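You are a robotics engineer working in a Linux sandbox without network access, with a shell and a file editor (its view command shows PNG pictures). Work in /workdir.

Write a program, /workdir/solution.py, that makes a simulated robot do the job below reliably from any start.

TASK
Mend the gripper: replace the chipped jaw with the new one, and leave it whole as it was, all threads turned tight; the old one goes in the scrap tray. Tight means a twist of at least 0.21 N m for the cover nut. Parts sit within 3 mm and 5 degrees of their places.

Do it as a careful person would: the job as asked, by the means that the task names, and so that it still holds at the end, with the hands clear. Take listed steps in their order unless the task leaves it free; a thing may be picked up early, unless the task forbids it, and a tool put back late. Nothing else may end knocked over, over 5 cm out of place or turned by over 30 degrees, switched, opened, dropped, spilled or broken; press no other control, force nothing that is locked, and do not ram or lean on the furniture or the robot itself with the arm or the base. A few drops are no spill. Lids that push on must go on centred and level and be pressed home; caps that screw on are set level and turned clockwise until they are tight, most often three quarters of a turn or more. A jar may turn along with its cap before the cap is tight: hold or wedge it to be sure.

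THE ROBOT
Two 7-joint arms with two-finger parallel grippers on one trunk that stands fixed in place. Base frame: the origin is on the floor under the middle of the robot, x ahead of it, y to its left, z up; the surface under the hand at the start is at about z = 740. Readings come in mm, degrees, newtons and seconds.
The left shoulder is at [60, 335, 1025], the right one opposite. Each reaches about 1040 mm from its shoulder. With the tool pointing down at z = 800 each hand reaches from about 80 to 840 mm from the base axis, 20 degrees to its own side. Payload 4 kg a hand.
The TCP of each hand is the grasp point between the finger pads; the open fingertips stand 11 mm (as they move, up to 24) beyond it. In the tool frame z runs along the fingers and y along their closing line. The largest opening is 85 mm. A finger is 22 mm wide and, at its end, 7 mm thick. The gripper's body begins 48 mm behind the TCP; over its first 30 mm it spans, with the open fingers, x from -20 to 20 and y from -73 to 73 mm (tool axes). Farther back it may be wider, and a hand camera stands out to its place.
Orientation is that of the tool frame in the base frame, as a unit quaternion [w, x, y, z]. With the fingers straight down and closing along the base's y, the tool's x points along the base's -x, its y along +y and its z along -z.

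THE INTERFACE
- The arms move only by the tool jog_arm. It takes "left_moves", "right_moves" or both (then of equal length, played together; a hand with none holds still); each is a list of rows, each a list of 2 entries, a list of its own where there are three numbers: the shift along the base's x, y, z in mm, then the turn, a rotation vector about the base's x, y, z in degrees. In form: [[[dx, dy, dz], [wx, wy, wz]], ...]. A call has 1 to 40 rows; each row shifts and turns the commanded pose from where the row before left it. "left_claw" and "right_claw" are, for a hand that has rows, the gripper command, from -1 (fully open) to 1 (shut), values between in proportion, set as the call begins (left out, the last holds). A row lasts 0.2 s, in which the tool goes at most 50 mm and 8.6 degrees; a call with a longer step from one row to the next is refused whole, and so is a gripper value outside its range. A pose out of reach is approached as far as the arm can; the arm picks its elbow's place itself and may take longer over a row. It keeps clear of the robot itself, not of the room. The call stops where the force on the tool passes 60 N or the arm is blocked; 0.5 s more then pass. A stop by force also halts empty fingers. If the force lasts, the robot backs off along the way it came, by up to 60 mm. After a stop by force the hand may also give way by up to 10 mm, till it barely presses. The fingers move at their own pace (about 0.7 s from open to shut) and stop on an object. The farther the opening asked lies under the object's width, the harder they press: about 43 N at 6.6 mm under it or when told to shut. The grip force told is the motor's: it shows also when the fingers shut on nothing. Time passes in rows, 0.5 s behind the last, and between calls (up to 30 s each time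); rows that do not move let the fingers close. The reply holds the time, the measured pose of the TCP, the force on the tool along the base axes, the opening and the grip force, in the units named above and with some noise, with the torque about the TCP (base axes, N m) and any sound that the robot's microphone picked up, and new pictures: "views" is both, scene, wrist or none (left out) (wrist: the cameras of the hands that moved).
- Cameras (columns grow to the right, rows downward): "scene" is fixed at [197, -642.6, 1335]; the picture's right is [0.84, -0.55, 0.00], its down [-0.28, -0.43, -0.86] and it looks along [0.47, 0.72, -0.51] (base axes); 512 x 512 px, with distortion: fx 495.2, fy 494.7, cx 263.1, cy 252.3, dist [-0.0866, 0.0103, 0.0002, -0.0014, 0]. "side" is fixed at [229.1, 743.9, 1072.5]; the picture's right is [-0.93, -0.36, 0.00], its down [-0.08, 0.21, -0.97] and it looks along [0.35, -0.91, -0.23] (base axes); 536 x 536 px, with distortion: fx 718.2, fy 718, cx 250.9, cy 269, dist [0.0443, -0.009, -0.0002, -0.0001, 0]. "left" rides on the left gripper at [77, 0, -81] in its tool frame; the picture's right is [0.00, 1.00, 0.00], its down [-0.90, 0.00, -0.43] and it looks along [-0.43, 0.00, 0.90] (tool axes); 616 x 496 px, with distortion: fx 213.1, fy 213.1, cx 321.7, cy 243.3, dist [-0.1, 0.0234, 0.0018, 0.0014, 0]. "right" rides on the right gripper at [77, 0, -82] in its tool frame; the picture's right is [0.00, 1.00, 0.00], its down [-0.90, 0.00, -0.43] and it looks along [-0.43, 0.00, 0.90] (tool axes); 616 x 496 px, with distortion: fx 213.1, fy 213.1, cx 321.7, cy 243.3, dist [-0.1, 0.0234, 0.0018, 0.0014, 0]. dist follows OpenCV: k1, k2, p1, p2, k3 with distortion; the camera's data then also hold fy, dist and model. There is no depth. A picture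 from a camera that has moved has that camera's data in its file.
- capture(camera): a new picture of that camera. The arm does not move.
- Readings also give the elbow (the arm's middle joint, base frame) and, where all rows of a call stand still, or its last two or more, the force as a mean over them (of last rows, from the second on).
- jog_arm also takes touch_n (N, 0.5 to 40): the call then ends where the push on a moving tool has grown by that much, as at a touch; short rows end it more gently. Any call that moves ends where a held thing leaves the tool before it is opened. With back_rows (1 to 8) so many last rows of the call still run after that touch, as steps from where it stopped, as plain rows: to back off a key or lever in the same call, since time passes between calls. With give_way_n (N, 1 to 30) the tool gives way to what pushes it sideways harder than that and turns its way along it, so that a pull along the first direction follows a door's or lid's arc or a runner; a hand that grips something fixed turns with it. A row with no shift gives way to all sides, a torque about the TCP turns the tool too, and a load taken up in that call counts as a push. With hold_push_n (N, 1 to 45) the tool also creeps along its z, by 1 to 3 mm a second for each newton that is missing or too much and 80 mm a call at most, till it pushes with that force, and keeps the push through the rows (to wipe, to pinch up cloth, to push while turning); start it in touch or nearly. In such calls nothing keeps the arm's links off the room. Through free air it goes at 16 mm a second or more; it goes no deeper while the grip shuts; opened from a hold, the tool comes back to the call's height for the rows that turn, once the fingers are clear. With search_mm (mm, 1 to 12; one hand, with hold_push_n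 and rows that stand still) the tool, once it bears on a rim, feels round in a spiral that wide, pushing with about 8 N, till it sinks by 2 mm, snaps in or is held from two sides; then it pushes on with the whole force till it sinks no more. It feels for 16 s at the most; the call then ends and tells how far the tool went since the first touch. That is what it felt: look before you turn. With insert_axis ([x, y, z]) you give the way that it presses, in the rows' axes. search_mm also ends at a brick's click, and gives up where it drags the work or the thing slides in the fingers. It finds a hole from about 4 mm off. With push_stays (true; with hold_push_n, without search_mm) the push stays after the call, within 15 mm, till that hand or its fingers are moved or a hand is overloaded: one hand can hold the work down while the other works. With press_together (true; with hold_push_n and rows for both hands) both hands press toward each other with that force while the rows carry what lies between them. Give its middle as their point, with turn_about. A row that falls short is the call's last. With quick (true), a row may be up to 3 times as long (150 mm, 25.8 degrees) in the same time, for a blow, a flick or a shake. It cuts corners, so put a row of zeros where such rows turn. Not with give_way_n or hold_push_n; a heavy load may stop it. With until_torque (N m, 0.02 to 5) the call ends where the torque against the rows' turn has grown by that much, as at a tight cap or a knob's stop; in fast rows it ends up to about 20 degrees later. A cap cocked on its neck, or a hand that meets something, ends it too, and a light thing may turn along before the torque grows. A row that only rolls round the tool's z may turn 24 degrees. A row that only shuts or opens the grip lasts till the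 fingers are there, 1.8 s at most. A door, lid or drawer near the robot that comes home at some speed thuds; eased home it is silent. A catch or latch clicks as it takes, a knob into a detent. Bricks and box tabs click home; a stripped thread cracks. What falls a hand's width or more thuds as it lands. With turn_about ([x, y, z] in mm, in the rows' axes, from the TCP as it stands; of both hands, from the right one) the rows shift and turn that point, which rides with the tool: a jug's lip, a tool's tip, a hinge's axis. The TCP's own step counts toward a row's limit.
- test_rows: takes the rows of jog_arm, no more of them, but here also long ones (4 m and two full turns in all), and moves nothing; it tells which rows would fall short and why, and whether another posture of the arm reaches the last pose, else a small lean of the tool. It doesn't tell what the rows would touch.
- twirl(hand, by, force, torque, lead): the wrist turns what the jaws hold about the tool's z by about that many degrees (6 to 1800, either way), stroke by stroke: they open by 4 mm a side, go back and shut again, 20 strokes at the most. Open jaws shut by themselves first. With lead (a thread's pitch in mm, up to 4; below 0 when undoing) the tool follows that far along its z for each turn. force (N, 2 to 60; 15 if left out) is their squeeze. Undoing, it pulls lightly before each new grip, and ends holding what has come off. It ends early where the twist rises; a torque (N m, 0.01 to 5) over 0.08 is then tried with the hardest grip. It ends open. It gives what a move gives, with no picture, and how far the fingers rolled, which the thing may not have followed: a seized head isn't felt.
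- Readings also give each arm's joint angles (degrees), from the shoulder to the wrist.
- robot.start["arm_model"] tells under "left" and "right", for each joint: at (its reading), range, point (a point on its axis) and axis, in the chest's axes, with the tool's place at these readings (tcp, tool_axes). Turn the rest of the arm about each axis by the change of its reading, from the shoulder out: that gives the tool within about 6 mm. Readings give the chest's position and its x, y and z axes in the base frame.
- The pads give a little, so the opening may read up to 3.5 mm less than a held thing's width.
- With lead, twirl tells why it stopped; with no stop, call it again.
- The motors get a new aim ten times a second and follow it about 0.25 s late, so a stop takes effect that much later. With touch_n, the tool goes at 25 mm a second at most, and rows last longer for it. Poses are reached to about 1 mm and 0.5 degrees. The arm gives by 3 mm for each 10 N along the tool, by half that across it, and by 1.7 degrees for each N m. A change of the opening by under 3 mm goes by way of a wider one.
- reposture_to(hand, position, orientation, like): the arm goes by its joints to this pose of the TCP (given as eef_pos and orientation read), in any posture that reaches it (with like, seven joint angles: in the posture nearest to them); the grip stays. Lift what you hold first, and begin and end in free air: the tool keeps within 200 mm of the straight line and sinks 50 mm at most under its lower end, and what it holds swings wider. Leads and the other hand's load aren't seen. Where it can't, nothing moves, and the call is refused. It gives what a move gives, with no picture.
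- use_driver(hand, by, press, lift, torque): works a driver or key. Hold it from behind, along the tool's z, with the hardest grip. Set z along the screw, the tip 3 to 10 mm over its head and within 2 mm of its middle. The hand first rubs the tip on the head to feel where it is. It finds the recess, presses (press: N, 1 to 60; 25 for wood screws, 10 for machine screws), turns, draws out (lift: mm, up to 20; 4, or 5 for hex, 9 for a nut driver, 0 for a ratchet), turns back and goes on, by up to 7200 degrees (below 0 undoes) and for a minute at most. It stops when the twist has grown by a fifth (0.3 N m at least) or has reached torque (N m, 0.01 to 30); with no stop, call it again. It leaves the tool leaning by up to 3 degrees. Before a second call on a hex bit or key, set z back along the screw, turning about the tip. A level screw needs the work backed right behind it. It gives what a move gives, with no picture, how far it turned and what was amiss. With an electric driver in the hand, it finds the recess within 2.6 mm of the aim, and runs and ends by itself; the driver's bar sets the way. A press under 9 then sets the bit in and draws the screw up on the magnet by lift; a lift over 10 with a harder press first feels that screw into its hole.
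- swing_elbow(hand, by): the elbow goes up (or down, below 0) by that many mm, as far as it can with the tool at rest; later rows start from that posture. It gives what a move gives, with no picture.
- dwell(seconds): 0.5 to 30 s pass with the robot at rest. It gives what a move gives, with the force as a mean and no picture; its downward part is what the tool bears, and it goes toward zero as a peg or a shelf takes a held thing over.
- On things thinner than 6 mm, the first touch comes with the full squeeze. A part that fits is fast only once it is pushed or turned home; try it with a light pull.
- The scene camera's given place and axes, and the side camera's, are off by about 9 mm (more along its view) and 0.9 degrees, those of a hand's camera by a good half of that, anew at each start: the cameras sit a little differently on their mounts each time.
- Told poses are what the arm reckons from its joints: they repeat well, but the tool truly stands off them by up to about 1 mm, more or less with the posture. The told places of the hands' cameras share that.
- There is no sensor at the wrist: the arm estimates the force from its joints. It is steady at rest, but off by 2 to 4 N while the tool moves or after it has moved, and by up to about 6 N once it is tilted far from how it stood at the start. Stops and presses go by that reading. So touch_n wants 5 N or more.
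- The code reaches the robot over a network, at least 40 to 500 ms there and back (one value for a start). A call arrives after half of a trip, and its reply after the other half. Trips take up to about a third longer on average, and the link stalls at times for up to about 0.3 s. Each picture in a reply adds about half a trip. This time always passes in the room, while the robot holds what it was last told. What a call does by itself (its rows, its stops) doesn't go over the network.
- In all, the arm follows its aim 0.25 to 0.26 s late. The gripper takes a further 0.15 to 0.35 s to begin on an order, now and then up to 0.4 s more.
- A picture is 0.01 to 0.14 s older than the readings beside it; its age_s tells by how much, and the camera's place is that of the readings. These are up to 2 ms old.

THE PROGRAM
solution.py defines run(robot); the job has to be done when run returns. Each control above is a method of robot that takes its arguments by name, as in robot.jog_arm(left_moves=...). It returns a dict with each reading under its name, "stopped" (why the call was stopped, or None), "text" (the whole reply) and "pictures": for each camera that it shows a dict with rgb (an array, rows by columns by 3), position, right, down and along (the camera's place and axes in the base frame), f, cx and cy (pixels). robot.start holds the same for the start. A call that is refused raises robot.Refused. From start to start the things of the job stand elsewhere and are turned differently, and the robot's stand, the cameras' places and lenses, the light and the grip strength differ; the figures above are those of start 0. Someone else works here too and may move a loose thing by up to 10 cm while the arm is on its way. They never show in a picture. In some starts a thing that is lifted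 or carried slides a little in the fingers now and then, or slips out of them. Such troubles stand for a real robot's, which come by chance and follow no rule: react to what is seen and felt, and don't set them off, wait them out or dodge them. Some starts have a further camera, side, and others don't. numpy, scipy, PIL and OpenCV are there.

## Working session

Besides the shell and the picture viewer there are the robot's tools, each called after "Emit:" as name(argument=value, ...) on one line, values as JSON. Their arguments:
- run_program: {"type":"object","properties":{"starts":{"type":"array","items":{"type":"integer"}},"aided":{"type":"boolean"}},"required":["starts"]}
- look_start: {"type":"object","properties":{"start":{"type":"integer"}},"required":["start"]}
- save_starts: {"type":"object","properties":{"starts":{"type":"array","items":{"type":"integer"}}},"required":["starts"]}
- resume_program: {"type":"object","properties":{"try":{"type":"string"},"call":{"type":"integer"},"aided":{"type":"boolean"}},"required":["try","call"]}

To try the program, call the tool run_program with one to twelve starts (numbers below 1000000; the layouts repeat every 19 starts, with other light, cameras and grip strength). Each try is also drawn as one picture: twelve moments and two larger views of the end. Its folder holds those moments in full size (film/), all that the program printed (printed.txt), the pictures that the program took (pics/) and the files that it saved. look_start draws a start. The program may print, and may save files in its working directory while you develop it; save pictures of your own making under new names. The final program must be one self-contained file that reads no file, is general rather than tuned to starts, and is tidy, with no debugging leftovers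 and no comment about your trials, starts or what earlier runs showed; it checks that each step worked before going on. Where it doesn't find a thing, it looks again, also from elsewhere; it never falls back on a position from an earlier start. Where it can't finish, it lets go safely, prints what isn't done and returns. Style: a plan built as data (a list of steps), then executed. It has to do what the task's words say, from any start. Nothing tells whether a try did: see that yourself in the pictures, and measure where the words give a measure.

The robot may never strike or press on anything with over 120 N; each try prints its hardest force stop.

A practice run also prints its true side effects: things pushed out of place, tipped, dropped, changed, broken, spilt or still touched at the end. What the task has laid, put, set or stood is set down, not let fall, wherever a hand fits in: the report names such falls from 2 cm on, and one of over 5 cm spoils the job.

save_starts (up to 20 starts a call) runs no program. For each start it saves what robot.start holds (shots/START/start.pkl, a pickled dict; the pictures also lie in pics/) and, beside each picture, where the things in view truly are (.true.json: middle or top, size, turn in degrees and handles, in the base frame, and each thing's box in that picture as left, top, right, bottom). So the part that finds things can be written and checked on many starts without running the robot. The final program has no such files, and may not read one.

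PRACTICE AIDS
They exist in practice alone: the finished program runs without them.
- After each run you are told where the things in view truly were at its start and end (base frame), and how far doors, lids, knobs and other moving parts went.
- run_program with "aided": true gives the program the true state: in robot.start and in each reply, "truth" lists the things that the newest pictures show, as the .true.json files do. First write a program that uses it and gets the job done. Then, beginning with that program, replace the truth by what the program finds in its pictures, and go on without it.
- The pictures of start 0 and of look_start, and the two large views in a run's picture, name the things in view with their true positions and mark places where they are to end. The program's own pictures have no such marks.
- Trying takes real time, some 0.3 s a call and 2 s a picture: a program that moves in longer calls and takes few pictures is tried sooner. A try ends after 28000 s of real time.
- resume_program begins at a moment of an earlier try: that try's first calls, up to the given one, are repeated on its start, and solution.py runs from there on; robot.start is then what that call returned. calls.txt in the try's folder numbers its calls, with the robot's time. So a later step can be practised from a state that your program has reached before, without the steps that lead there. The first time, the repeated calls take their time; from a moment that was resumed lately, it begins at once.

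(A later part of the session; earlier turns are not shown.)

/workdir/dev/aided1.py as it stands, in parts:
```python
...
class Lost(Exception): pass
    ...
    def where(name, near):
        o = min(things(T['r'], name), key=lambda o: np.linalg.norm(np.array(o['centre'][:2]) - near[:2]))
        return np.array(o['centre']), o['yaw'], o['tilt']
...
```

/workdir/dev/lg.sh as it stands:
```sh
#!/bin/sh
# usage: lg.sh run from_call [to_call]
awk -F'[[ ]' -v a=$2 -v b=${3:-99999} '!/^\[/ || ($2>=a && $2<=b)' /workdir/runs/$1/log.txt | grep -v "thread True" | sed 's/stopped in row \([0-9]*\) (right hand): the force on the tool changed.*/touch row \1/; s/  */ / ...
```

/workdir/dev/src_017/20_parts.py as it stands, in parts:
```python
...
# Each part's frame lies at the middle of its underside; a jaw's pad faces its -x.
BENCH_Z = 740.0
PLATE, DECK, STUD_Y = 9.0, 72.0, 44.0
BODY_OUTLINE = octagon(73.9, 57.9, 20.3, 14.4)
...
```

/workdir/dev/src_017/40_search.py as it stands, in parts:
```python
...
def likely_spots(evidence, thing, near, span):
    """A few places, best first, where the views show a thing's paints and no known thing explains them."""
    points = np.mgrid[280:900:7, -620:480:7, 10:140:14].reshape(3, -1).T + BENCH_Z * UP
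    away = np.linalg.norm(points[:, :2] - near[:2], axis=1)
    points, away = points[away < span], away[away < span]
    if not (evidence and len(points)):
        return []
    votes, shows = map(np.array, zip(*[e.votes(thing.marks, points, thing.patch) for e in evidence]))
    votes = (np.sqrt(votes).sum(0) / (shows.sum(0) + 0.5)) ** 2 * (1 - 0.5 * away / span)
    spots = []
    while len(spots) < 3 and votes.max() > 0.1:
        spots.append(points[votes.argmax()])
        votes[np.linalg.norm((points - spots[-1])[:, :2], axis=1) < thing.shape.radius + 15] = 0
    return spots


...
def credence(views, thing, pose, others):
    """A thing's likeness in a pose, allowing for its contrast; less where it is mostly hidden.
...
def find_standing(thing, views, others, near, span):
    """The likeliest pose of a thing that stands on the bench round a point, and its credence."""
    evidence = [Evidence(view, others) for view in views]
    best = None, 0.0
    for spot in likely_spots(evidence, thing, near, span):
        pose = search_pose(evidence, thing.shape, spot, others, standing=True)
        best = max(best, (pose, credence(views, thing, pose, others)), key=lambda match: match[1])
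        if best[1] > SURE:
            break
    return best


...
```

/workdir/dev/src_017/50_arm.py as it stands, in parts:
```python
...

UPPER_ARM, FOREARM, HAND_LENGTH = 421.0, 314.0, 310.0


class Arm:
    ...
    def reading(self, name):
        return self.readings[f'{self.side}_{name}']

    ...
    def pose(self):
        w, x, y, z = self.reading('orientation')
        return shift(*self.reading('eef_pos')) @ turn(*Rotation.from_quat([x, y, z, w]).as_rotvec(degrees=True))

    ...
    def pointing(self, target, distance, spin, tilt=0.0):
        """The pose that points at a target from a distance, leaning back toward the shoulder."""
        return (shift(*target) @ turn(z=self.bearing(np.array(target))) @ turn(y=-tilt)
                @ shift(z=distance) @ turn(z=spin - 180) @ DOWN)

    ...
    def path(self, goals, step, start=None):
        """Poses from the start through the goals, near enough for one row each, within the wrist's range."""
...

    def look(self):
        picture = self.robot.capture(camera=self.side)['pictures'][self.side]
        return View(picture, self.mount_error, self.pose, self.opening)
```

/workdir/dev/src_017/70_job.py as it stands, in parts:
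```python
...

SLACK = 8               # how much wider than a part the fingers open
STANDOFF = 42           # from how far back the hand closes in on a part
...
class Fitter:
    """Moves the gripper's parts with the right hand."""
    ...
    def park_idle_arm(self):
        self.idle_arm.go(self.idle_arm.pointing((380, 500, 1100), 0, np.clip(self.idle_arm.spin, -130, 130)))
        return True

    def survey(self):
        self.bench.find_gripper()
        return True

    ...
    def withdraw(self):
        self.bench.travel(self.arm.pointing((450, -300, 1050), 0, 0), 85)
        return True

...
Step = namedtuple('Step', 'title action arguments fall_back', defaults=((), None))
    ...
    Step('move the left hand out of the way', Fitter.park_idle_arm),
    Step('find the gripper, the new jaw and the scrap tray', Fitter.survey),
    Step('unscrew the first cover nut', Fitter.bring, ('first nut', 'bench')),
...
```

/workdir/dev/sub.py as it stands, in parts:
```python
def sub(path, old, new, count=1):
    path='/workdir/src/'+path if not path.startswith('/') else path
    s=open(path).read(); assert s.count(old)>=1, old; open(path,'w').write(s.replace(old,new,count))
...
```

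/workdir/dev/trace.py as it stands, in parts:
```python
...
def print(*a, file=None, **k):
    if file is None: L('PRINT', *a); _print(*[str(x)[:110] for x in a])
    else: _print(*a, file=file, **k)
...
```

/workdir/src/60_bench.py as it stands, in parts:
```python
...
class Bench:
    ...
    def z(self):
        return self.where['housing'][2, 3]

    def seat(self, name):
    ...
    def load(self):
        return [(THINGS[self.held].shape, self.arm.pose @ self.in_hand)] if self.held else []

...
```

Emit:
save_starts(starts=[72,73,74,75,76,77,78,79,80,81,82,83,84,85,86,87,88,89,90,91])

```text
shots/72: start.pkl, pics/000_scene.true.json, pics/000_right.true.json, pics/000_left.true.json, pics/000_side.true.json
shots/73: start.pkl, pics/000_scene.true.json, pics/000_right.true.json, pics/000_left.true.json, pics/000_side.true.json
shots/74: start.pkl, pics/000_scene.true.json, pics/000_right.true.json, pics/000_left.true.json, pics/000_side.true.json
shots/75: start.pkl, pics/000_scene.true.json, pics/000_right.true.json, pics/000_left.true.json, pics/000_side.true.json
shots/76: start.pkl, pics/000_scene.true.json, pics/000_right.true.json, pics/000_left.true.json, pics/000_side.true.json
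shots/77: start.pkl, pics/000_scene.true.json, pics/000_right.true.json, pics/000_left.true.json, pics/000_side.true.json
shots/78: start.pkl, pics/000_scene.true.json, pics/000_right.true.json, pics/000_left.true.json, pics/000_side.true.json
shots/79: start.pkl, pics/000_scene.true.json, pics/000_right.true.json, pics/000_left.true.json, pics/000_side.true.json
shots/80: start.pkl, pics/000_scene.true.json, pics/000_right.true.json, pics/000_left.true.json, pics/000_side.true.json
shots/81: start.pkl, pics/000_scene.true.json, pics/000_right.true.json, pics/000_left.true.json, pics/000_side.true.json
shots/82: start.pkl, pics/000_scene.true.json, pics/000_right.true.json, pics/000_left.true.json, pics/000_side.true.json
shots/83: start.pkl, pics/000_scene.true.json, pics/000_right.true.json, pics/000_left.true.json, pics/000_side.true.json
shots/84: start.pkl, pics/000_scene.true.json, pics/000_right.true.json, pics/000_left.true.json, pics/000_side.true.json
shots/85: start.pkl, pics/000_scene.true.json, pics/000_right.true.json, pics/000_left.true.json, pics/000_side.true.json
shots/86: start.pkl, pics/000_scene.true.json, pics/000_right.true.json, pics/000_left.true.json, pics/000_side.true.json
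shots/87: start.pkl, pics/000_scene.true.json, pics/000_right.true.json, pics/000_left.true.json, pics/000_side.true.json
shots/88: start.pkl, pics/000_scene.true.json, pics/000_right.true.json, pics/000_left.true.json, pics/000_side.true.json
shots/89: start.pkl, pics/000_scene.true.json, pics/000_right.true.json, pics/000_left.true.json, pics/000_side.true.json
shots/90: start.pkl, pics/000_scene.true.json, pics/000_right.true.json, pics/000_left.true.json, pics/000_side.true.json
shots/91: start.pkl, pics/000_scene.true.json, pics/000_right.true.json, pics/000_left.true.json, pics/000_side.true.json
```

```bash
cd /workdir && cat > dev/t_post.py <<'E'
import pickle, glob, numpy as np
np.set_printoptions(precision=0, suppress=True, linewidth=200)
rows = {}
for d in glob.glob('shots/*'):
    s = pickle.load(open(d + '/start.pkl', 'rb')); rows[int(d[6:])] = s
for d in glob.glob('runs/01[78]_*'):
    s = pickle.load(open(d + '/log.pkl', 'rb'))[-1]; rows[int(d.split('start')[1])] = s
for n in sorted(rows, key=lambda n: (n % 19, n)):
    s = rows[n]
    f = lambda k: ' '.join(f'{x:4.0f}' for x in s[k])
    print(f'{n:3d}', f('right_eef_pos'), '|', f('right_joint angles'), '||', f('left_eef_pos'), '|', f('left_joint angles'), '| c', f('chest position'))
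print({k: (v if k != 'joints' else [(j['range']) for j in v]) for k, v in rows[0]['arm_model']['right'].items()} if isinstance(rows[0]['arm_model']['right'], dict) else rows[0]['arm_model']['right'])
E
python dev/t_post.py
```

```text
  0  463 -286 1103 |  -40   28  -74   80   26   91  148 ||  527  134 1029 |    2   32  -37   72   19   82  143 | c   -0    0 1025
 19  423 -181 1072 |  -14   17  -48   88   13   81  145 ||  506  199 1046 |  -12   29  -47   78   21   82  146 | c    0    0 1024
 57  402 -224 1095 |  -39   19  -76   89   18   86  142 ||  450   99 1100 |   16   21  -22   72    8   88  143 | c   -0    0 1025
 76  501 -212 1036 |  -18   30  -55   81   24   81  143 ||  428  166 1106 |    0   15  -32   80    8   87  148 | c   -0   -0 1025
  1  466 -280 1088 |  -40   35  -85   82   35   94  139 ||  512  181 1048 |   -4   28  -37   76   16   82  148 | c   -0   -0 1025
 20  419 -189 1089 |  -22   18  -60   86   16   85  142 ||  426  172 1107 |   -3   14  -35   81    8   87  149 | c    0    0 1025
 58  469 -275 1077 |  -39   34  -82   83   34   91  139 ||  448  103 1061 |   13   21  -25   79    9   81  142 | c    0    0 1025
 77  496 -222 1047 |  -21   30  -58   81   25   83  144 ||  443  122 1071 |    6   20  -33   80   11   82  142 | c   -0    0 1025
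  2  490 -315 1023 |  -39   32  -66   88   29   80  151 ||  508  191 1028 |   -3   26  -32   80   14   78  151 | c    0   -0 1025
 40  461 -288 1045 |  -42   32  -78   90   32   84  142 ||  422  182 1103 |  -22   20  -62   83   18   88  140 | c    0    0 1025
 59  409 -211 1121 |  -34   21  -76   83   20   91  140 ||  426  174 1104 |  -19   21  -62   81   18   88  139 | c   -0    0 1025
 78  497 -218 1032 |  -19   30  -54   82   24   80  144 ||  445  118 1067 |    6   21  -33   80   12   82  141 | c    0   -0 1025
  3  431 -159 1062 |   -8   19  -45   86   14   80  142 ||  486  244 1059 |  -18   23  -44   82   16   81  154 | c   -0   -0 1025
 41  437 -142 1070 |    0   19  -37   83   12   82  143 ||  433  154 1101 |    6   16  -26   80    7   86  148 | c   -0    0 1025
 60  421 -186 1065 |  -18   18  -53   89   14   80  144 ||  429  166 1087 |    2   15  -28   84    7   83  149 | c   -0    0 1025
 79  421 -185 1082 |  -13   16  -46   87   11   82  147 ||  500  213 1046 |   -5   23  -29   80   11   79  155 | c    0   -0 1025
  4  500 -214 1050 |  -18   29  -54   79   24   83  144 ||  427  171 1120 |    1   14  -30   79    7   89  150 | c   -0   -0 1025
 23  423 -180 1081 |  -12   16  -46   86   12   82  146 ||  430  164 1091 |   -4   16  -38   82   10   85  146 | c   -0    0 1025
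 42  425 -176 1078 |  -13   17  -48   86   13   82  144 ||  509  189 1044 |  -11   30  -48   77   22   82  144 | c   -0   -0 1025
 61  416 -196 1113 |  -25   18  -63   83   16   89  143 ||  439  136 1050 |    5   19  -31   85   10   78  144 | c   -0    0 1025
 80  496 -222 1048 |  -21   30  -58   81   26   83  143 ||  432  156 1122 |   -6   18  -45   76   13   91  143 | c    0   -0 1025
  5  470 -274 1066 |  -38   34  -80   84   33   89  140 ||  455   69 1077 |   22   24  -18   72    7   85  140 | c   -0    0 1025
 24  494 -406 1033 |   31   27   64   88  -25   80 -145 ||  542   47 1106 |   22   38  -21   44   13  100  143 | c   -0    0 1025
 43  465 -282 1045 |  -40   32  -77   89   31   84  142 ||  453   73 1024 |   17   25  -24   80   10   76  138 | c    0   -0 1025
 62  448 -308 1102 |  -47   29  -82   83   29   92  147 ||  448  104 1097 |   13   21  -26   74    9   87  142 | c    0    0 1025
 81  440 -318 1116 |  -50   27  -82   82   27   94  150 ||  539   70 1065 |   15   36  -29   56   16   91  141 | c   -0    0 1025
  6  489 -238 1058 |  -26   30  -63   81   26   84  144 ||  422  181 1105 |    5   12  -22   83    4   86  153 | c   -0   -0 1025
 25  410 -208 1122 |  -33   22  -76   83   21   92  139 ||  482  250 1050 |  -11   20  -31   85   10   78  160 | c    0   -0 1025
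 44  481 -254 1022 |  -29   29  -61   88   26   78  145 ||  439  138 1120 |    8   17  -27   74    8   90  146 | c   -0   -0 1025
 63  504 -204 1052 |  -14   28  -49   78   21   83  146 ||  412  204 1124 |  -33   24  -80   82   23   93  136 | c   -0    0 1025
 82  436 -144 1088 |   -3   19  -42   80   13   85  142 ||  415  197 1076 |  -11   13  -40   89    8   81  151 | c    0    0 1025
  7  499 -380 1025 |   30   25   55   88  -21   78 -153 ||  538   74 1030 |   14   36  -29   63   17   85  140 | c   -0    0 1025
 26  486 -413 1041 |   31   26   65   88  -24   81 -145 ||  376   23 1049 |   27   20  -25   83    9   79  128 | c    0   -0 1025
 45  518 -390 1048 |   30   29   62   81  -26   85 -149 ||  455   68 1044 |   26   24  -11   77    5   79  143 | c    0    0 1025
 64  432 -331 1059 |  122  -40   79   96   40   93  136 ||  540   58 1115 |   24   36  -14   44    8  101  146 | c    0   -0 1025
 83  494 -385 1026 |   29   24   54   89  -20   78 -153 ||  376   22 1109 |   50   17    8   74   -3   89  138 | c   -0   -0 1025
  8  407 -214 1112 |  -35   20  -74   85   19   89  141 ||  422  182 1101 |   -1   13  -29   84    6   85  152 | c   -0   -0 1025
 27  517 -168 1043 |   -6   31  -45   74   21   83  143 ||  490  236 1055 |  -15   23  -41   82   15   81  154 | c    0   -0 1025
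 46  438 -140 1064 |    1   19  -37   84   12   81  142 ||  418  191 1110 |  -28   24  -75   82   23   91  135 | c    0   -0 1025
 65  418 -193 1078 |  -23   18  -60   88   16   82  143 ||  433  156 1113 |    7   15  -25   78    6   88  149 | c   -0    0 1025
 84  514 -177 1043 |   -8   30  -45   76   21   83  144 ||  493  227 1022 |  -18   27  -48   85   21   77  148 | c   -0   -0 1025
  9  453 -301 1072 |  -46   33  -85   87   33   90  142 ||  452   87 1080 |   19   22  -20   74    8   85  142 | c   -0   -0 1025
 47  468 -276 1088 |  -39   34  -83   82   34   93  139 ||  455   67 1117 |   24   23  -16   65    6   93  142 | c   -0    0 1025
 66  483 -326 1021 |  -42   31  -67   89   29   79  152 ||  454   68 1109 |   21   24  -20   66    8   91  140 | c    0    0 1025
 85  497 -375 1017 |   35   28   64   90  -26   78 -148 ||  451   89 1089 |   18   22  -20   73    7   86  142 | c    0    0 1025
 10  464 -283 1044 |  -40   32  -77   89   31   84  142 ||  440  136 1077 |    0   20  -38   81   12   83  141 | c   -0   -0 1025
 29  491 -234 1046 |  -27   32  -66   83   29   84  141 ||  510  189 1052 |   -5   27  -36   76   16   82  150 | c    0    0 1025
 48  464 -283 1086 |  -41   35  -85   83   34   93  139 ||  512  184 1048 |   -5   27  -37   76   16   82  148 | c    0   -0 1025
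 67  404 -219 1093 |  -37   20  -75   89   19   86  142 ||  429  166 1122 |    6   14  -25   78    6   89  150 | c   -0   -0 1025
 86  453 -300 1064 |  -46   35  -86   88   34   89  140 ||  447  108 1086 |   12   21  -27   76    9   85  142 | c    0   -0 1025
 11  462 -287 1072 |  -42   33  -82   85   33   90  141 ||  454   77 1056 |   19   24  -22   76    8   81  140 | c   -0    0 1025
 49  415 -351 1080 |  116  -38   76   95   37   95  140 ||  446  113 1116 |   14   20  -24   72    8   90  144 | c    0   -0 1025
 68  443 -316 1045 |  -50   38  -91   93   38   88  138 ||  449   98 1120 |   16   21  -22   69    8   92  143 | c   -0    0 1025
 87  455 -296 1057 |  -45   35  -85   89   35   88  139 ||  374   37 1034 |   39   18   -5   88    2   75  136 | c   -0   -0 1025
 12  493 -229 1059 |  -23   30  -61   80   26   85  144 ||  437  143 1064 |    5   18  -29   84    9   80  145 | c    0    0 1025
 31  464 -282 1081 |  -41   34  -84   83   34   92  140 ||  448  105 1118 |   14   20  -24   70    8   91  143 | c    0   -0 1025
 50  496 -222 1043 |  -21   30  -57   82   25   82  144 ||  448  100 1041 |   10   23  -31   82   12   78  139 | c   -0   -0 1025
 69  471 -272 1049 |  -37   33  -76   87   32   85  141 ||  431  162 1105 |    8   14  -22   80    5   86  151 | c    0    0 1025
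 88  423 -179 1098 |  -13   16  -48   83   12   86  146 ||  422  183 1121 |  -21   19  -62   80   17   91  141 | c    0    0 1025
 13  505 -199 1032 |  -12   29  -46   80   21   80  146 ||  494  226 1034 |  -12   24  -38   84   15   77  153 | c    0   -0 1025
 51  426 -173 1108 |  -13   18  -51   81   14   88  143 ||  509  193 1041 |  -13   30  -50   78   23   82  144 | c    0    0 1025
 70  477 -261 1038 |  -34   33  -72   87   31   83  141 ||  429  165 1110 |   -3   16  -37   80    9   88  147 | c    0   -0 1025
 89  438 -139 1062 |    0   20  -37   84   12   80  142 ||  414  200 1098 |  -32   24  -78   86   24   89  135 | c    0    0 1025
 14  441 -317 1094 |  -50   31  -86   86   31   92  146 ||  448  104 1044 |    9   23  -32   82   12   79  139 | c   -0    0 1025
 52  507 -366 1069 |   35   27   65   81  -25   87 -152 ||  374   44 1036 |   24   19  -26   88    8   75  130 | c   -0   -0 1025
 71  452 -372 1112 |   42   17   66   84  -15   89 -157 ||  448  101 1069 |   14   21  -25   78    9   83  142 | c    0    0 1025
 90  386 -251 1116 |  122  -26   78   92   26   93  135 ||  452   84 1112 |   20   22  -19   68    7   91  142 | c   -0    0 1025
 15  502 -209 1017 |  -18   32  -56   83   26   79  142 ||  421  185 1080 |   -1   13  -29   87    6   81  152 | c   -0   -0 1025
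 34  494 -226 1038 |  -25   33  -66   82   30   84  139 ||  483  249 1037 |   -5   19  -22   87    7   76  162 | c    0   -0 1025
 53  427 -172 1115 |   -4   15  -37   80    9   88  148 ||  436  146 1050 |    4   18  -30   87    9   78  145 | c    0   -0 1025
 72  494 -228 1053 |  -26   33  -67   81   30   86  140 ||  518  164 1022 |   -4   31  -40   77   20   79  144 | c   -0   -0 1025
 91  437 -142 1108 |    4   18  -32   77    9   88  145 ||  419  190 1082 |  -29   25  -74   87   24   86  134 | c    0   -0 1025
 16  478 -258 1050 |  -29   27  -61   85   24   82  148 ||  503  206 1031 |  -22   37  -68   81   34   85  135 | c   -0    0 1025
 54  438 -139 1062 |   -2   21  -41   84   14   81  140 ||  435  148 1075 |    4   17  -30   83    9   82  146 | c    0   -0 1025
 73  505 -199 1026 |  -12   29  -46   81   21   79  145 ||  506  198 1053 |  -13   29  -49   77   22   84  145 | c   -0    0 1025
 17  495 -226 1046 |  -24   32  -63   81   28   84  141 ||  504  205 1024 |  -14   29  -48   82   22   78  145 | c   -0   -0 1025
 36  497 -219 1059 |  -14   25  -44   79   17   83  150 ||  427  170 1119 |   -4   15  -37   79    9   89  148 | c    0   -0 1025
 55  496 -224 1064 |  -23   31  -64   78   28   87  142 ||  439  137 1122 |    5   18  -33   74   10   91  144 | c    0    0 1025
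 74  417 -193 1091 |  -22   18  -59   86   15   85  143 ||  438  137 1077 |    1   19  -37   81   12   83  142 | c   -0    0 1025
 18  394 -236 1121 |  -45   23  -88   86   23   92  138 ||  437  144 1045 |    3   19  -32   87   10   77  144 | c    0   -0 1025
 56  464 -285 1098 |  -39   27  -73   81   26   90  148 ||  524  142 1024 |   -2   33  -42   74   22   81  141 | c    0   -0 1025
 75  412 -204 1085 |  -32   21  -72   88   20   85  139 ||  438  139 1098 |    9   17  -25   78    7   86  147 | c   -0   -0 1025
{'at': [-39.63, 27.53, -74.38, 80.32, 26.46, 91.39, 147.8], 'range': [[-175.0, 175.0], [-126.0, 126.0], [-175.0, 175.0], [2.0, 145.0], [-175.0, 175.0], [-117.0, 117.0], [-175.0, 175.0]], 'point': [[60.0, -330.0, -128.4], [56.6, -334.1, 0.0], [127.4, -401.1, 186.6], [199.2, -458.3, 376.0], [372.5, -342.7, 384.3], [462.1, -286.3, 387.1], [462.4, -286.0, 219.7]], 'axis': [[0.0, 0.0, 1.0], [0.6379, 0.7701, 0.0], [-0.3559, 0.2948, -0.8868], [-0.4861, 0.7521, 0.4451], [-0.8467, -0.5315, -0.0265], [-0.5317, 0.847, -0.0003], [-0.002, -0.0009, 1.0]], 'slides': [False, False, False, False, False, False, False], 'tcp': [462.7, -285.8, 77.6], 'tool_axes': [[-1.0, 0.0014, -0.002], [0.0014, 1.0, 0.0009], [0.002, 0.0009, -1.0]]}
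```

```bash
cd /workdir && cat > dev/joints.py <<'E'
import pickle, glob, sys, numpy as np
np.set_printoptions(precision=0, suppress=True, linewidth=200)
def log(d):
    f = open(d + '/log.pkl', 'rb')
    while True:
        try: yield pickle.load(f)
        except EOFError: return
for run in sys.argv[1:]:
    for d in sorted(glob.glob(f'runs/{run}_*')):
        J = np.array([r['right_joint angles'] for *_, r in log(d) if 'right_joint angles' in r])
        print(d[5:], J.min(0), J.max(0))
E
python dev/joints.py 011 013 017 018
```

```text
011_start0 [ -55.   14.  -74.   24.  -64.   16. -121.] [ 67.  69.  82. 118.  59.  91. 148.]
011_start10 [ -58.   12.  -77.   25.  -62.   16. -125.] [ 68.  68.  77. 120.  62.  87. 142.]
011_start11 [ -60.   12.  -82.   23.  -62.   17. -126.] [ 48.  68.  79. 116.  62.  90. 141.]
011_start13 [ -33.    8.  -70.   30.  -63.   18. -128.] [ 64.  69.  79. 113.  55.  87. 146.]
011_start14 [ -60.   12.  -86.   26.  -60.   17. -128.] [ 54.  72.  77. 126.  56.  96. 146.]
011_start15 [ -44.    9.  -63.   26.  -60.   22. -124.] [ 56.  70.  72. 111.  54.  94. 142.]
011_start16 [ -46.   10.  -71.   26.  -62.    9. -131.] [ 65.  66.  77. 121.  53.  88. 148.]
011_start2 [ -52.   12.  -69.    8.  -57.   16. -126.] [ 59.  75.  69. 120.  55. 100. 151.]
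011_start3 [ -32.    7.  -70.   30.  -63.   16. -130.] [ 64.  70.  79. 117.  55.  88. 142.]
011_start4 [ -41.    9.  -64.   35.  -62.  -30. -158.] [ 64.  76.  77. 120.  54.  92. 144.]
011_start6 [ -48.   11.  -63.   23.  -89.   14. -124.] [ 96.  76.  95. 107.  53. 107. 159.]
011_start9 [ -61.   13.  -85.   30.  -58.   19. -127.] [ 58.  64.  75. 117.  58.  90. 142.]
013_start1 [ -61.   13. -107.   23.  -56.    8. -153.] [ 59.  84.  69. 121.  72. 112. 139.]
013_start12 [ -74.    2. -122.   23.  -61.   17. -160.] [ 61.  76.  78. 131.  91. 104. 144.]
013_start7 [ -53.    5.  -78.    2.  -58.   15. -153.] [ 72.  85.  76. 132. 122. 111. 134.]
013_start8 [ -52.   12.  -74.   13.  -62.    1. -141.] [ 86.  82.  78. 121.  75. 114. 145.]
017_start18 [ -60.   14.  -88.   20.  -56.   17. -123.] [ 60.  69.  72. 121.  61.  92. 138.]
017_start19 [ -31.    6.  -68.   22.  -54.   17. -121.] [ 59.  68.  69. 114.  56.  89. 145.]
017_start20 [ -47.    9.  -69.   20.  -62.   16. -119.] [ 67.  81.  80. 120.  69. 103. 142.]
017_start23 [ -33.    7.  -65.   30.  -63.   18. -120.] [ 64.  68.  79. 114.  54.  87. 146.]
017_start24 [ -33.    5.  -64.   25.  -55.   20. -145.] [ 40.  70.  67. 108.  55.  95. 136.]
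017_start25 [ -55.   13.  -76.   28.  -60.   21. -126.] [ 63.  70.  73. 111.  58.  94. 139.]
017_start26 [ -32.    5.  -74.   24.  -54.   19. -145.] [ 65.  69.  72. 130.  56.  96. 138.]
017_start27 [ -32.    7.  -67.   28.  -62.   17. -121.] [ 63.  68.  77. 114.  55.  87. 143.]
017_start29 [ -52.   12.  -68.   21.  -62.   11. -124.] [ 61.  68.  79. 129.  56.  89. 141.]
017_start31 [ -61.   12.  -84.    3.  -54.   19. -128.] [ 59.  74.  70. 120.  61.  99. 140.]
017_start34 [ -53.   12.  -66.   28.  -62.   20. -124.] [ 56.  71.  75. 108.  56.  95. 139.]
017_start36 [ -38.    7.  -66.   28.  -62.   18. -135.] [ 64.  69.  78. 115.  54.  99. 150.]
018_start40 [ -59.   12.  -78.    9.  -58.   16. -122.] [ 61.  72.  74. 120.  62.  99. 142.]
018_start41 [ -25.    6.  -66.   28.  -59.   18. -117.] [ 64.  67.  75. 113.  55.  87. 143.]
018_start42 [ -31.    7.  -65.   28.  -62.   19. -122.] [ 63.  68.  77. 114.  54.  88. 144.]
018_start43 [ -58.   12.  -77.   27.  -60.   21. -125.] [ 41.  70.  73. 104.  58.  95. 142.]
018_start44 [ -47.   10.  -64.   26.  -59.   22. -124.] [ 55.  70.  72. 110.  54.  94. 145.]
018_start45 [ -38.    5.  -75.   25.  -60.   19. -149.] [ 54.  69.  80. 131.  56.  96. 136.]
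018_start46 [ -24.    6.  -69.   28.  -57.   20. -118.] [ 61.  68.  67. 114.  57.  88. 142.]
018_start47 [ -61.   12.  -83.   30.  -57.   19. -127.] [ 57.  67.  74. 116.  58.  93. 139.]
018_start48 [ -61.   12.  -85.   21.  -54.   16. -124.] [ 59.  69.  70. 119.  67.  93. 139.]
018_start49 [111. -50.  69.  75.  35.  66.  77.] [176. -27.  99. 104.  61.  95. 140.]
018_start50 [ -44.    9.  -68.    2.  -62.  -24. -120.] [ 69.  78.  79. 121.  55.  99. 144.]
018_start51 [ -33.    8.  -65.   30.  -63.   17. -120.] [ 64.  68.  80. 113.  54.  88. 143.]
```

```bash
cd /workdir && dev/lg.sh 018_start42 0 19; echo; dev/lg.sh 018_start44 0 19; for d in runs/01[78]_*; do grep -h "mount" $d/log.txt | grep -o "'leaflet': '[^']*'" || echo "$d none"; done
```

```text
[7] likeness 0.33 [1, 2, 3] [600.5 -53.8 737.5] h89.7 l0.0
[7] credence 0.33 [1, 2, 3] [600.5 -53.8 737.5] h89.7 l0.0
[7] likeness 0.06 [1, 2, 3] [ 967.3 -706.3 741.2] h-31.7 l0.0
[7] credence 0.06 [1, 2, 3] [ 967.3 -706.3 741.2] h-31.7 l0.0
[7] likeness 0.00 [1, 2, 3] [ 849.1 -615.4 740.7] h-62.7 l0.0
[7] credence 0.00 [1, 2, 3] [ 849.1 -615.4 740.7] h-62.7 l0.0
[19] likeness 0.53 [4, 5, 6, 7, 8, 9] [589.9 -49. 739.9] h-90.1 l0.0
[19] likeness 0.12 [1, 2, 3] [ 884.9 -160.8 741.2] h-12.3 l0.0
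[19] credence 0.12 [1, 2, 3] [ 884.9 -160.8 741.2] h-12.3 l0.0
[19] likeness 0.44 [1, 2, 3] [857.5 -73.8 740.1] h5.4 l0.0
[19] likeness 0.36 [1, 2, 3] [610.8 252. 739.6] h-90.2 l0.0
[19] credence 0.00 [1, 2, 3] [768.8 138.6 740.1] h9.5 l0.0
[19] likeness 0.49 [1, 2, 3] [ 548.7 -404.8 739.9] h89.5 l0.0
[19] mount [ 2.3 -7.4 -4.2] h-0.1 l0.4 {'housing': '[589.9 -49. 739.9] h-90.1 l0.0', 'leaflet': '[857.5 -73.8 739.9] h5.4 l0.0', 'tray': '[610.8 252. 739.9] h-90.2 l0.0', 'new jaw': '[ 548.7 -404.8 73

[7] likeness 0.32 [1, 2, 3] [639.1 -46.8 743. ] h89.9 l0.0
[7] credence 0.32 [1, 2, 3] [639.1 -46.8 743. ] h89.9 l0.0
[7] likeness 0.04 [1, 2, 3] [ 960.4 -699.6 740.1] h-35.5 l0.0
[7] credence 0.04 [1, 2, 3] [ 960.4 -699.6 740.1] h-35.5 l0.0
[7] likeness 0.31 [1, 2, 3] [639.1 -46.7 743.8] h90.3 l0.0
[7] credence 0.31 [1, 2, 3] [639.1 -46.7 743.8] h90.3 l0.0
[19] likeness 0.59 [4, 5, 6, 7, 8, 9] [641.1 -50.4 740.4] h-90.2 l0.0
[19] likeness 0.38 [1, 2, 3] [ 156.6 -406.3 741.1] h180.0 l0.0
[19] credence 0.38 [1, 2, 3] [ 156.6 -406.3 741.1] h180.0 l0.0
[19] likeness 0.51 [1, 2, 3] [877.2 7.8 739.4] h-3.5 l0.0
[19] likeness 0.42 [1, 2, 3] [664.1 251.4 739.4] h-90.3 l0.0
[19] likeness 0.62 [1, 2, 3] [ 535.2 -289.7 740.3] h98.4 l0.0
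[19] mount [-1.2 -0.3 4.3] h-0.1 l0.4 {'housing': '[641.1 -50.4 740.4] h-90.2 l0.0', 'leaflet': '[877.2 7.8 740.4] h-3.5 l0.0', 'tray': '[664.1 251.4 740.4] h-90.3 l0.0', 'new jaw': '[ 535.2 -289.7 74
'leaflet': '[839.1 -43.4 739.5] h-2.1 l0.0'
'leaflet': '[ 886.8 -131.1  739.1] h177.0 l0.0'
'leaflet': '[865.7  -1.6 740.4] h-165.8 l0.0'
'leaflet': '[857.5 -54.8 739.8] h-174.7 l0.0'
'leaflet': '[ 906.5 -249.1  738.7] h-9.7 l0.0'
'leaflet': '[873.4  12.  739.7] h-3.4 l0.0'
'leaflet': '[ 844.5 -120.3  739.7] h4.4 l0.0'
'leaflet': '[ 857.3 -165.   739.8] h7.4 l0.0'
'leaflet': '[829.8 -59.8 739.7] h6.1 l0.0'
'leaflet': '[906.  -38.7 739.6] h-179.0 l0.0'
'leaflet': '[ 920.7 -158.6  738.7] h7.7 l0.0'
'leaflet': '[865.2 -95.2 739.1] h164.2 l0.0'
'leaflet': '[ 895.9 -177.2  740. ] h-0.7 l0.0'
'leaflet': '[870.3 -51.3 740.1] h3.3 l0.0'
'leaflet': '[857.5 -73.8 739.9] h5.4 l0.0'
'leaflet': '[ 903.2 -239.3  739.9] h-9.3 l0.0'
'leaflet': '[877.2   7.8 740.4] h-3.5 l0.0'
'leaflet': '[ 844.7 -114.8  739.8] h4.5 l0.0'
'leaflet': '[ 857.4 -165.9  740.4] h7.4 l0.0'
'leaflet': '[ 824.2 -188.4  740.2] h-0.8 l0.0'
'leaflet': '[829.6 -44.4 739.7] h6.0 l0.0'
runs/018_start49 none
'leaflet': '[906.7 -38.8 739.6] h-179.0 l0.0'
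'leaflet': '[840.2 -57.4 739.7] h-1.8 l0.0'
```

```bash
cd /workdir && python - <<'E'
import sys; sys.path.insert(0, 'dev')
from sub import sub
sub('src/50_arm.py', "UPPER_ARM, FOREARM, HAND_LENGTH = 421.0, 314.0, 310.0\n",
    "UPPER_ARM, FOREARM, HAND_LENGTH = 421.0, 314.0, 310.0\nPLAIN_POSTURE = [0, 20, 0, 80, 0, 80, 0]\n")
sub('src/50_arm.py', '''    def look(self):
''', '''    def is_bent_backward(self):
        """Tell whether the shoulder or the wrist is bent the way that leaves the other joints little range."""
        return min(self.reading('joint angles')[1::4]) < 0

    def reposture(self, pose):
        x, y, z, w = Rotation.from_matrix(pose[:3, :3]).as_quat().tolist()
        self.readings = self.robot.reposture_to(hand=self.side, position=pose[:3, 3].tolist(),
                                                orientation=[w, x, y, z], like=PLAIN_POSTURE)
        self.aim, self.moves_since_reset = self.pose, 0

    def look(self):
''')
sub('src/60_bench.py', "        return self.where['housing'][2, 3]\n", "        return self.where['housing'][2, 3] if self.where else BENCH_Z\n")
sub('src/70_job.py', '''    def survey(self):
''', '''    def straighten_arm(self):
        if not self.arm.is_bent_backward():
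            return True
        self.arm.reposture(self.arm.pointing(RESTING_PLACE, 0, 0))
        return False

    def survey(self):
''')
sub('src/70_job.py', "self.arm.pointing((450, -300, 1050), 0, 0), 85)", "self.arm.pointing(RESTING_PLACE, 0, 0), 85)")
sub('src/70_job.py', "self.idle_arm.pointing((380, 500, 1100), 0,", "self.idle_arm.pointing(PARKING_PLACE, 0,")
sub('src/70_job.py', "SLACK = 8  ", "RESTING_PLACE, PARKING_PLACE = (450, -300, 1050), (380, 500, 1100)\nSLACK = 8  ")
sub('src/70_job.py', "    Step('find the gripper,", "    Step('bring the right arm into a posture to work in', Fitter.straighten_arm),\n    Step('find the gripper,")
sub('src/20_parts.py', "BENCH_Z = 740.0\n", "BENCH_Z, BENCH_FRONT = 740.0, 280\n")
sub('src/40_search.py', "np.mgrid[280:900:7,", "np.mgrid[BENCH_FRONT:900:7,")
sub('src/40_search.py', """        best = max(best, (pose, credence(views, thing, pose, others)), key=lambda match: match[1])
""", """        if pose[0, 3] > BENCH_FRONT:
            best = max(best, (pose, credence(views, thing, pose, others)), key=lambda match: match[1])
""")
E
dev/build.sh dev/trace.py
```

```text
1689 solution.pyTraceback (most recent call last):
  File "<stdin>", line 3, in <module>
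  File "/workdir/dev/sub.py", line 3, in sub
    s=open(path).read(); assert s.count(old)>=1, old; open(path,'w').write(s.replace(old,new,count))
      ~~~~^^^^^^
FileNotFoundError: [Errno 2] No such file or directory: '/workdir/src/src/50_arm.py'
```

```bash
cd /workdir && python - <<'E'
import sys; sys.path.insert(0, 'dev')
from sub import sub
sub('50_arm.py', "UPPER_ARM, FOREARM, HAND_LENGTH = 421.0, 314.0, 310.0\n",
    "UPPER_ARM, FOREARM, HAND_LENGTH = 421.0, 314.0, 310.0\nPLAIN_POSTURE = [0, 20, 0, 80, 0, 80, 0]\n")
sub('50_arm.py', '''    def look(self):
''', '''    def is_bent_backward(self):
        """Tell whether the shoulder or the wrist is bent the way that leaves the other joints little range."""
        return min(self.reading('joint angles')[1::4]) < 0

    def reposture(self, pose):
        x, y, z, w = Rotation.from_matrix(pose[:3, :3]).as_quat().tolist()
        self.readings = self.robot.reposture_to(hand=self.side, position=pose[:3, 3].tolist(),
                                                orientation=[w, x, y, z], like=PLAIN_POSTURE)
        self.aim, self.moves_since_reset = self.pose, 0

    def look(self):
''')
sub('60_bench.py', "        return self.where['housing'][2, 3]\n", "        return self.where['housing'][2, 3] if self.where else BENCH_Z\n")
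sub('70_job.py', '''    def survey(self):
''', '''    def straighten_arm(self):
        if not self.arm.is_bent_backward():
            return True
        self.arm.reposture(self.arm.pointing(RESTING_PLACE, 0, 0))
        return False

    def survey(self):
''')
sub('70_job.py', "self.arm.pointing((450, -300, 1050), 0, 0), 85)", "self.arm.pointing(RESTING_PLACE, 0, 0), 85)")
sub('70_job.py', "self.idle_arm.pointing((380, 500, 1100), 0,", "self.idle_arm.pointing(PARKING_PLACE, 0,")
sub('70_job.py', "SLACK = 8  ", "RESTING_PLACE, PARKING_PLACE = (450, -300, 1050), (380, 500, 1100)\nSLACK = 8  ")
sub('70_job.py', "    Step('find the gripper,", "    Step('bring the right arm into a posture to work in', Fitter.straighten_arm),\n    Step('find the gripper,")
sub('20_parts.py', "BENCH_Z = 740.0\n", "BENCH_Z, BENCH_FRONT = 740.0, 280\n")
sub('40_search.py', "np.mgrid[280:900:7,", "np.mgrid[BENCH_FRONT:900:7,")
sub('40_search.py', """        best = max(best, (pose, credence(views, thing, pose, others)), key=lambda match: match[1])
""", """        if pose[0, 3] > BENCH_FRONT:
            best = max(best, (pose, credence(views, thing, pose, others)), key=lambda match: match[1])
""")
E
dev/build.sh dev/trace.py; grep -c straighten_arm solution.py
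```

```text
1709 solution.py
2
```

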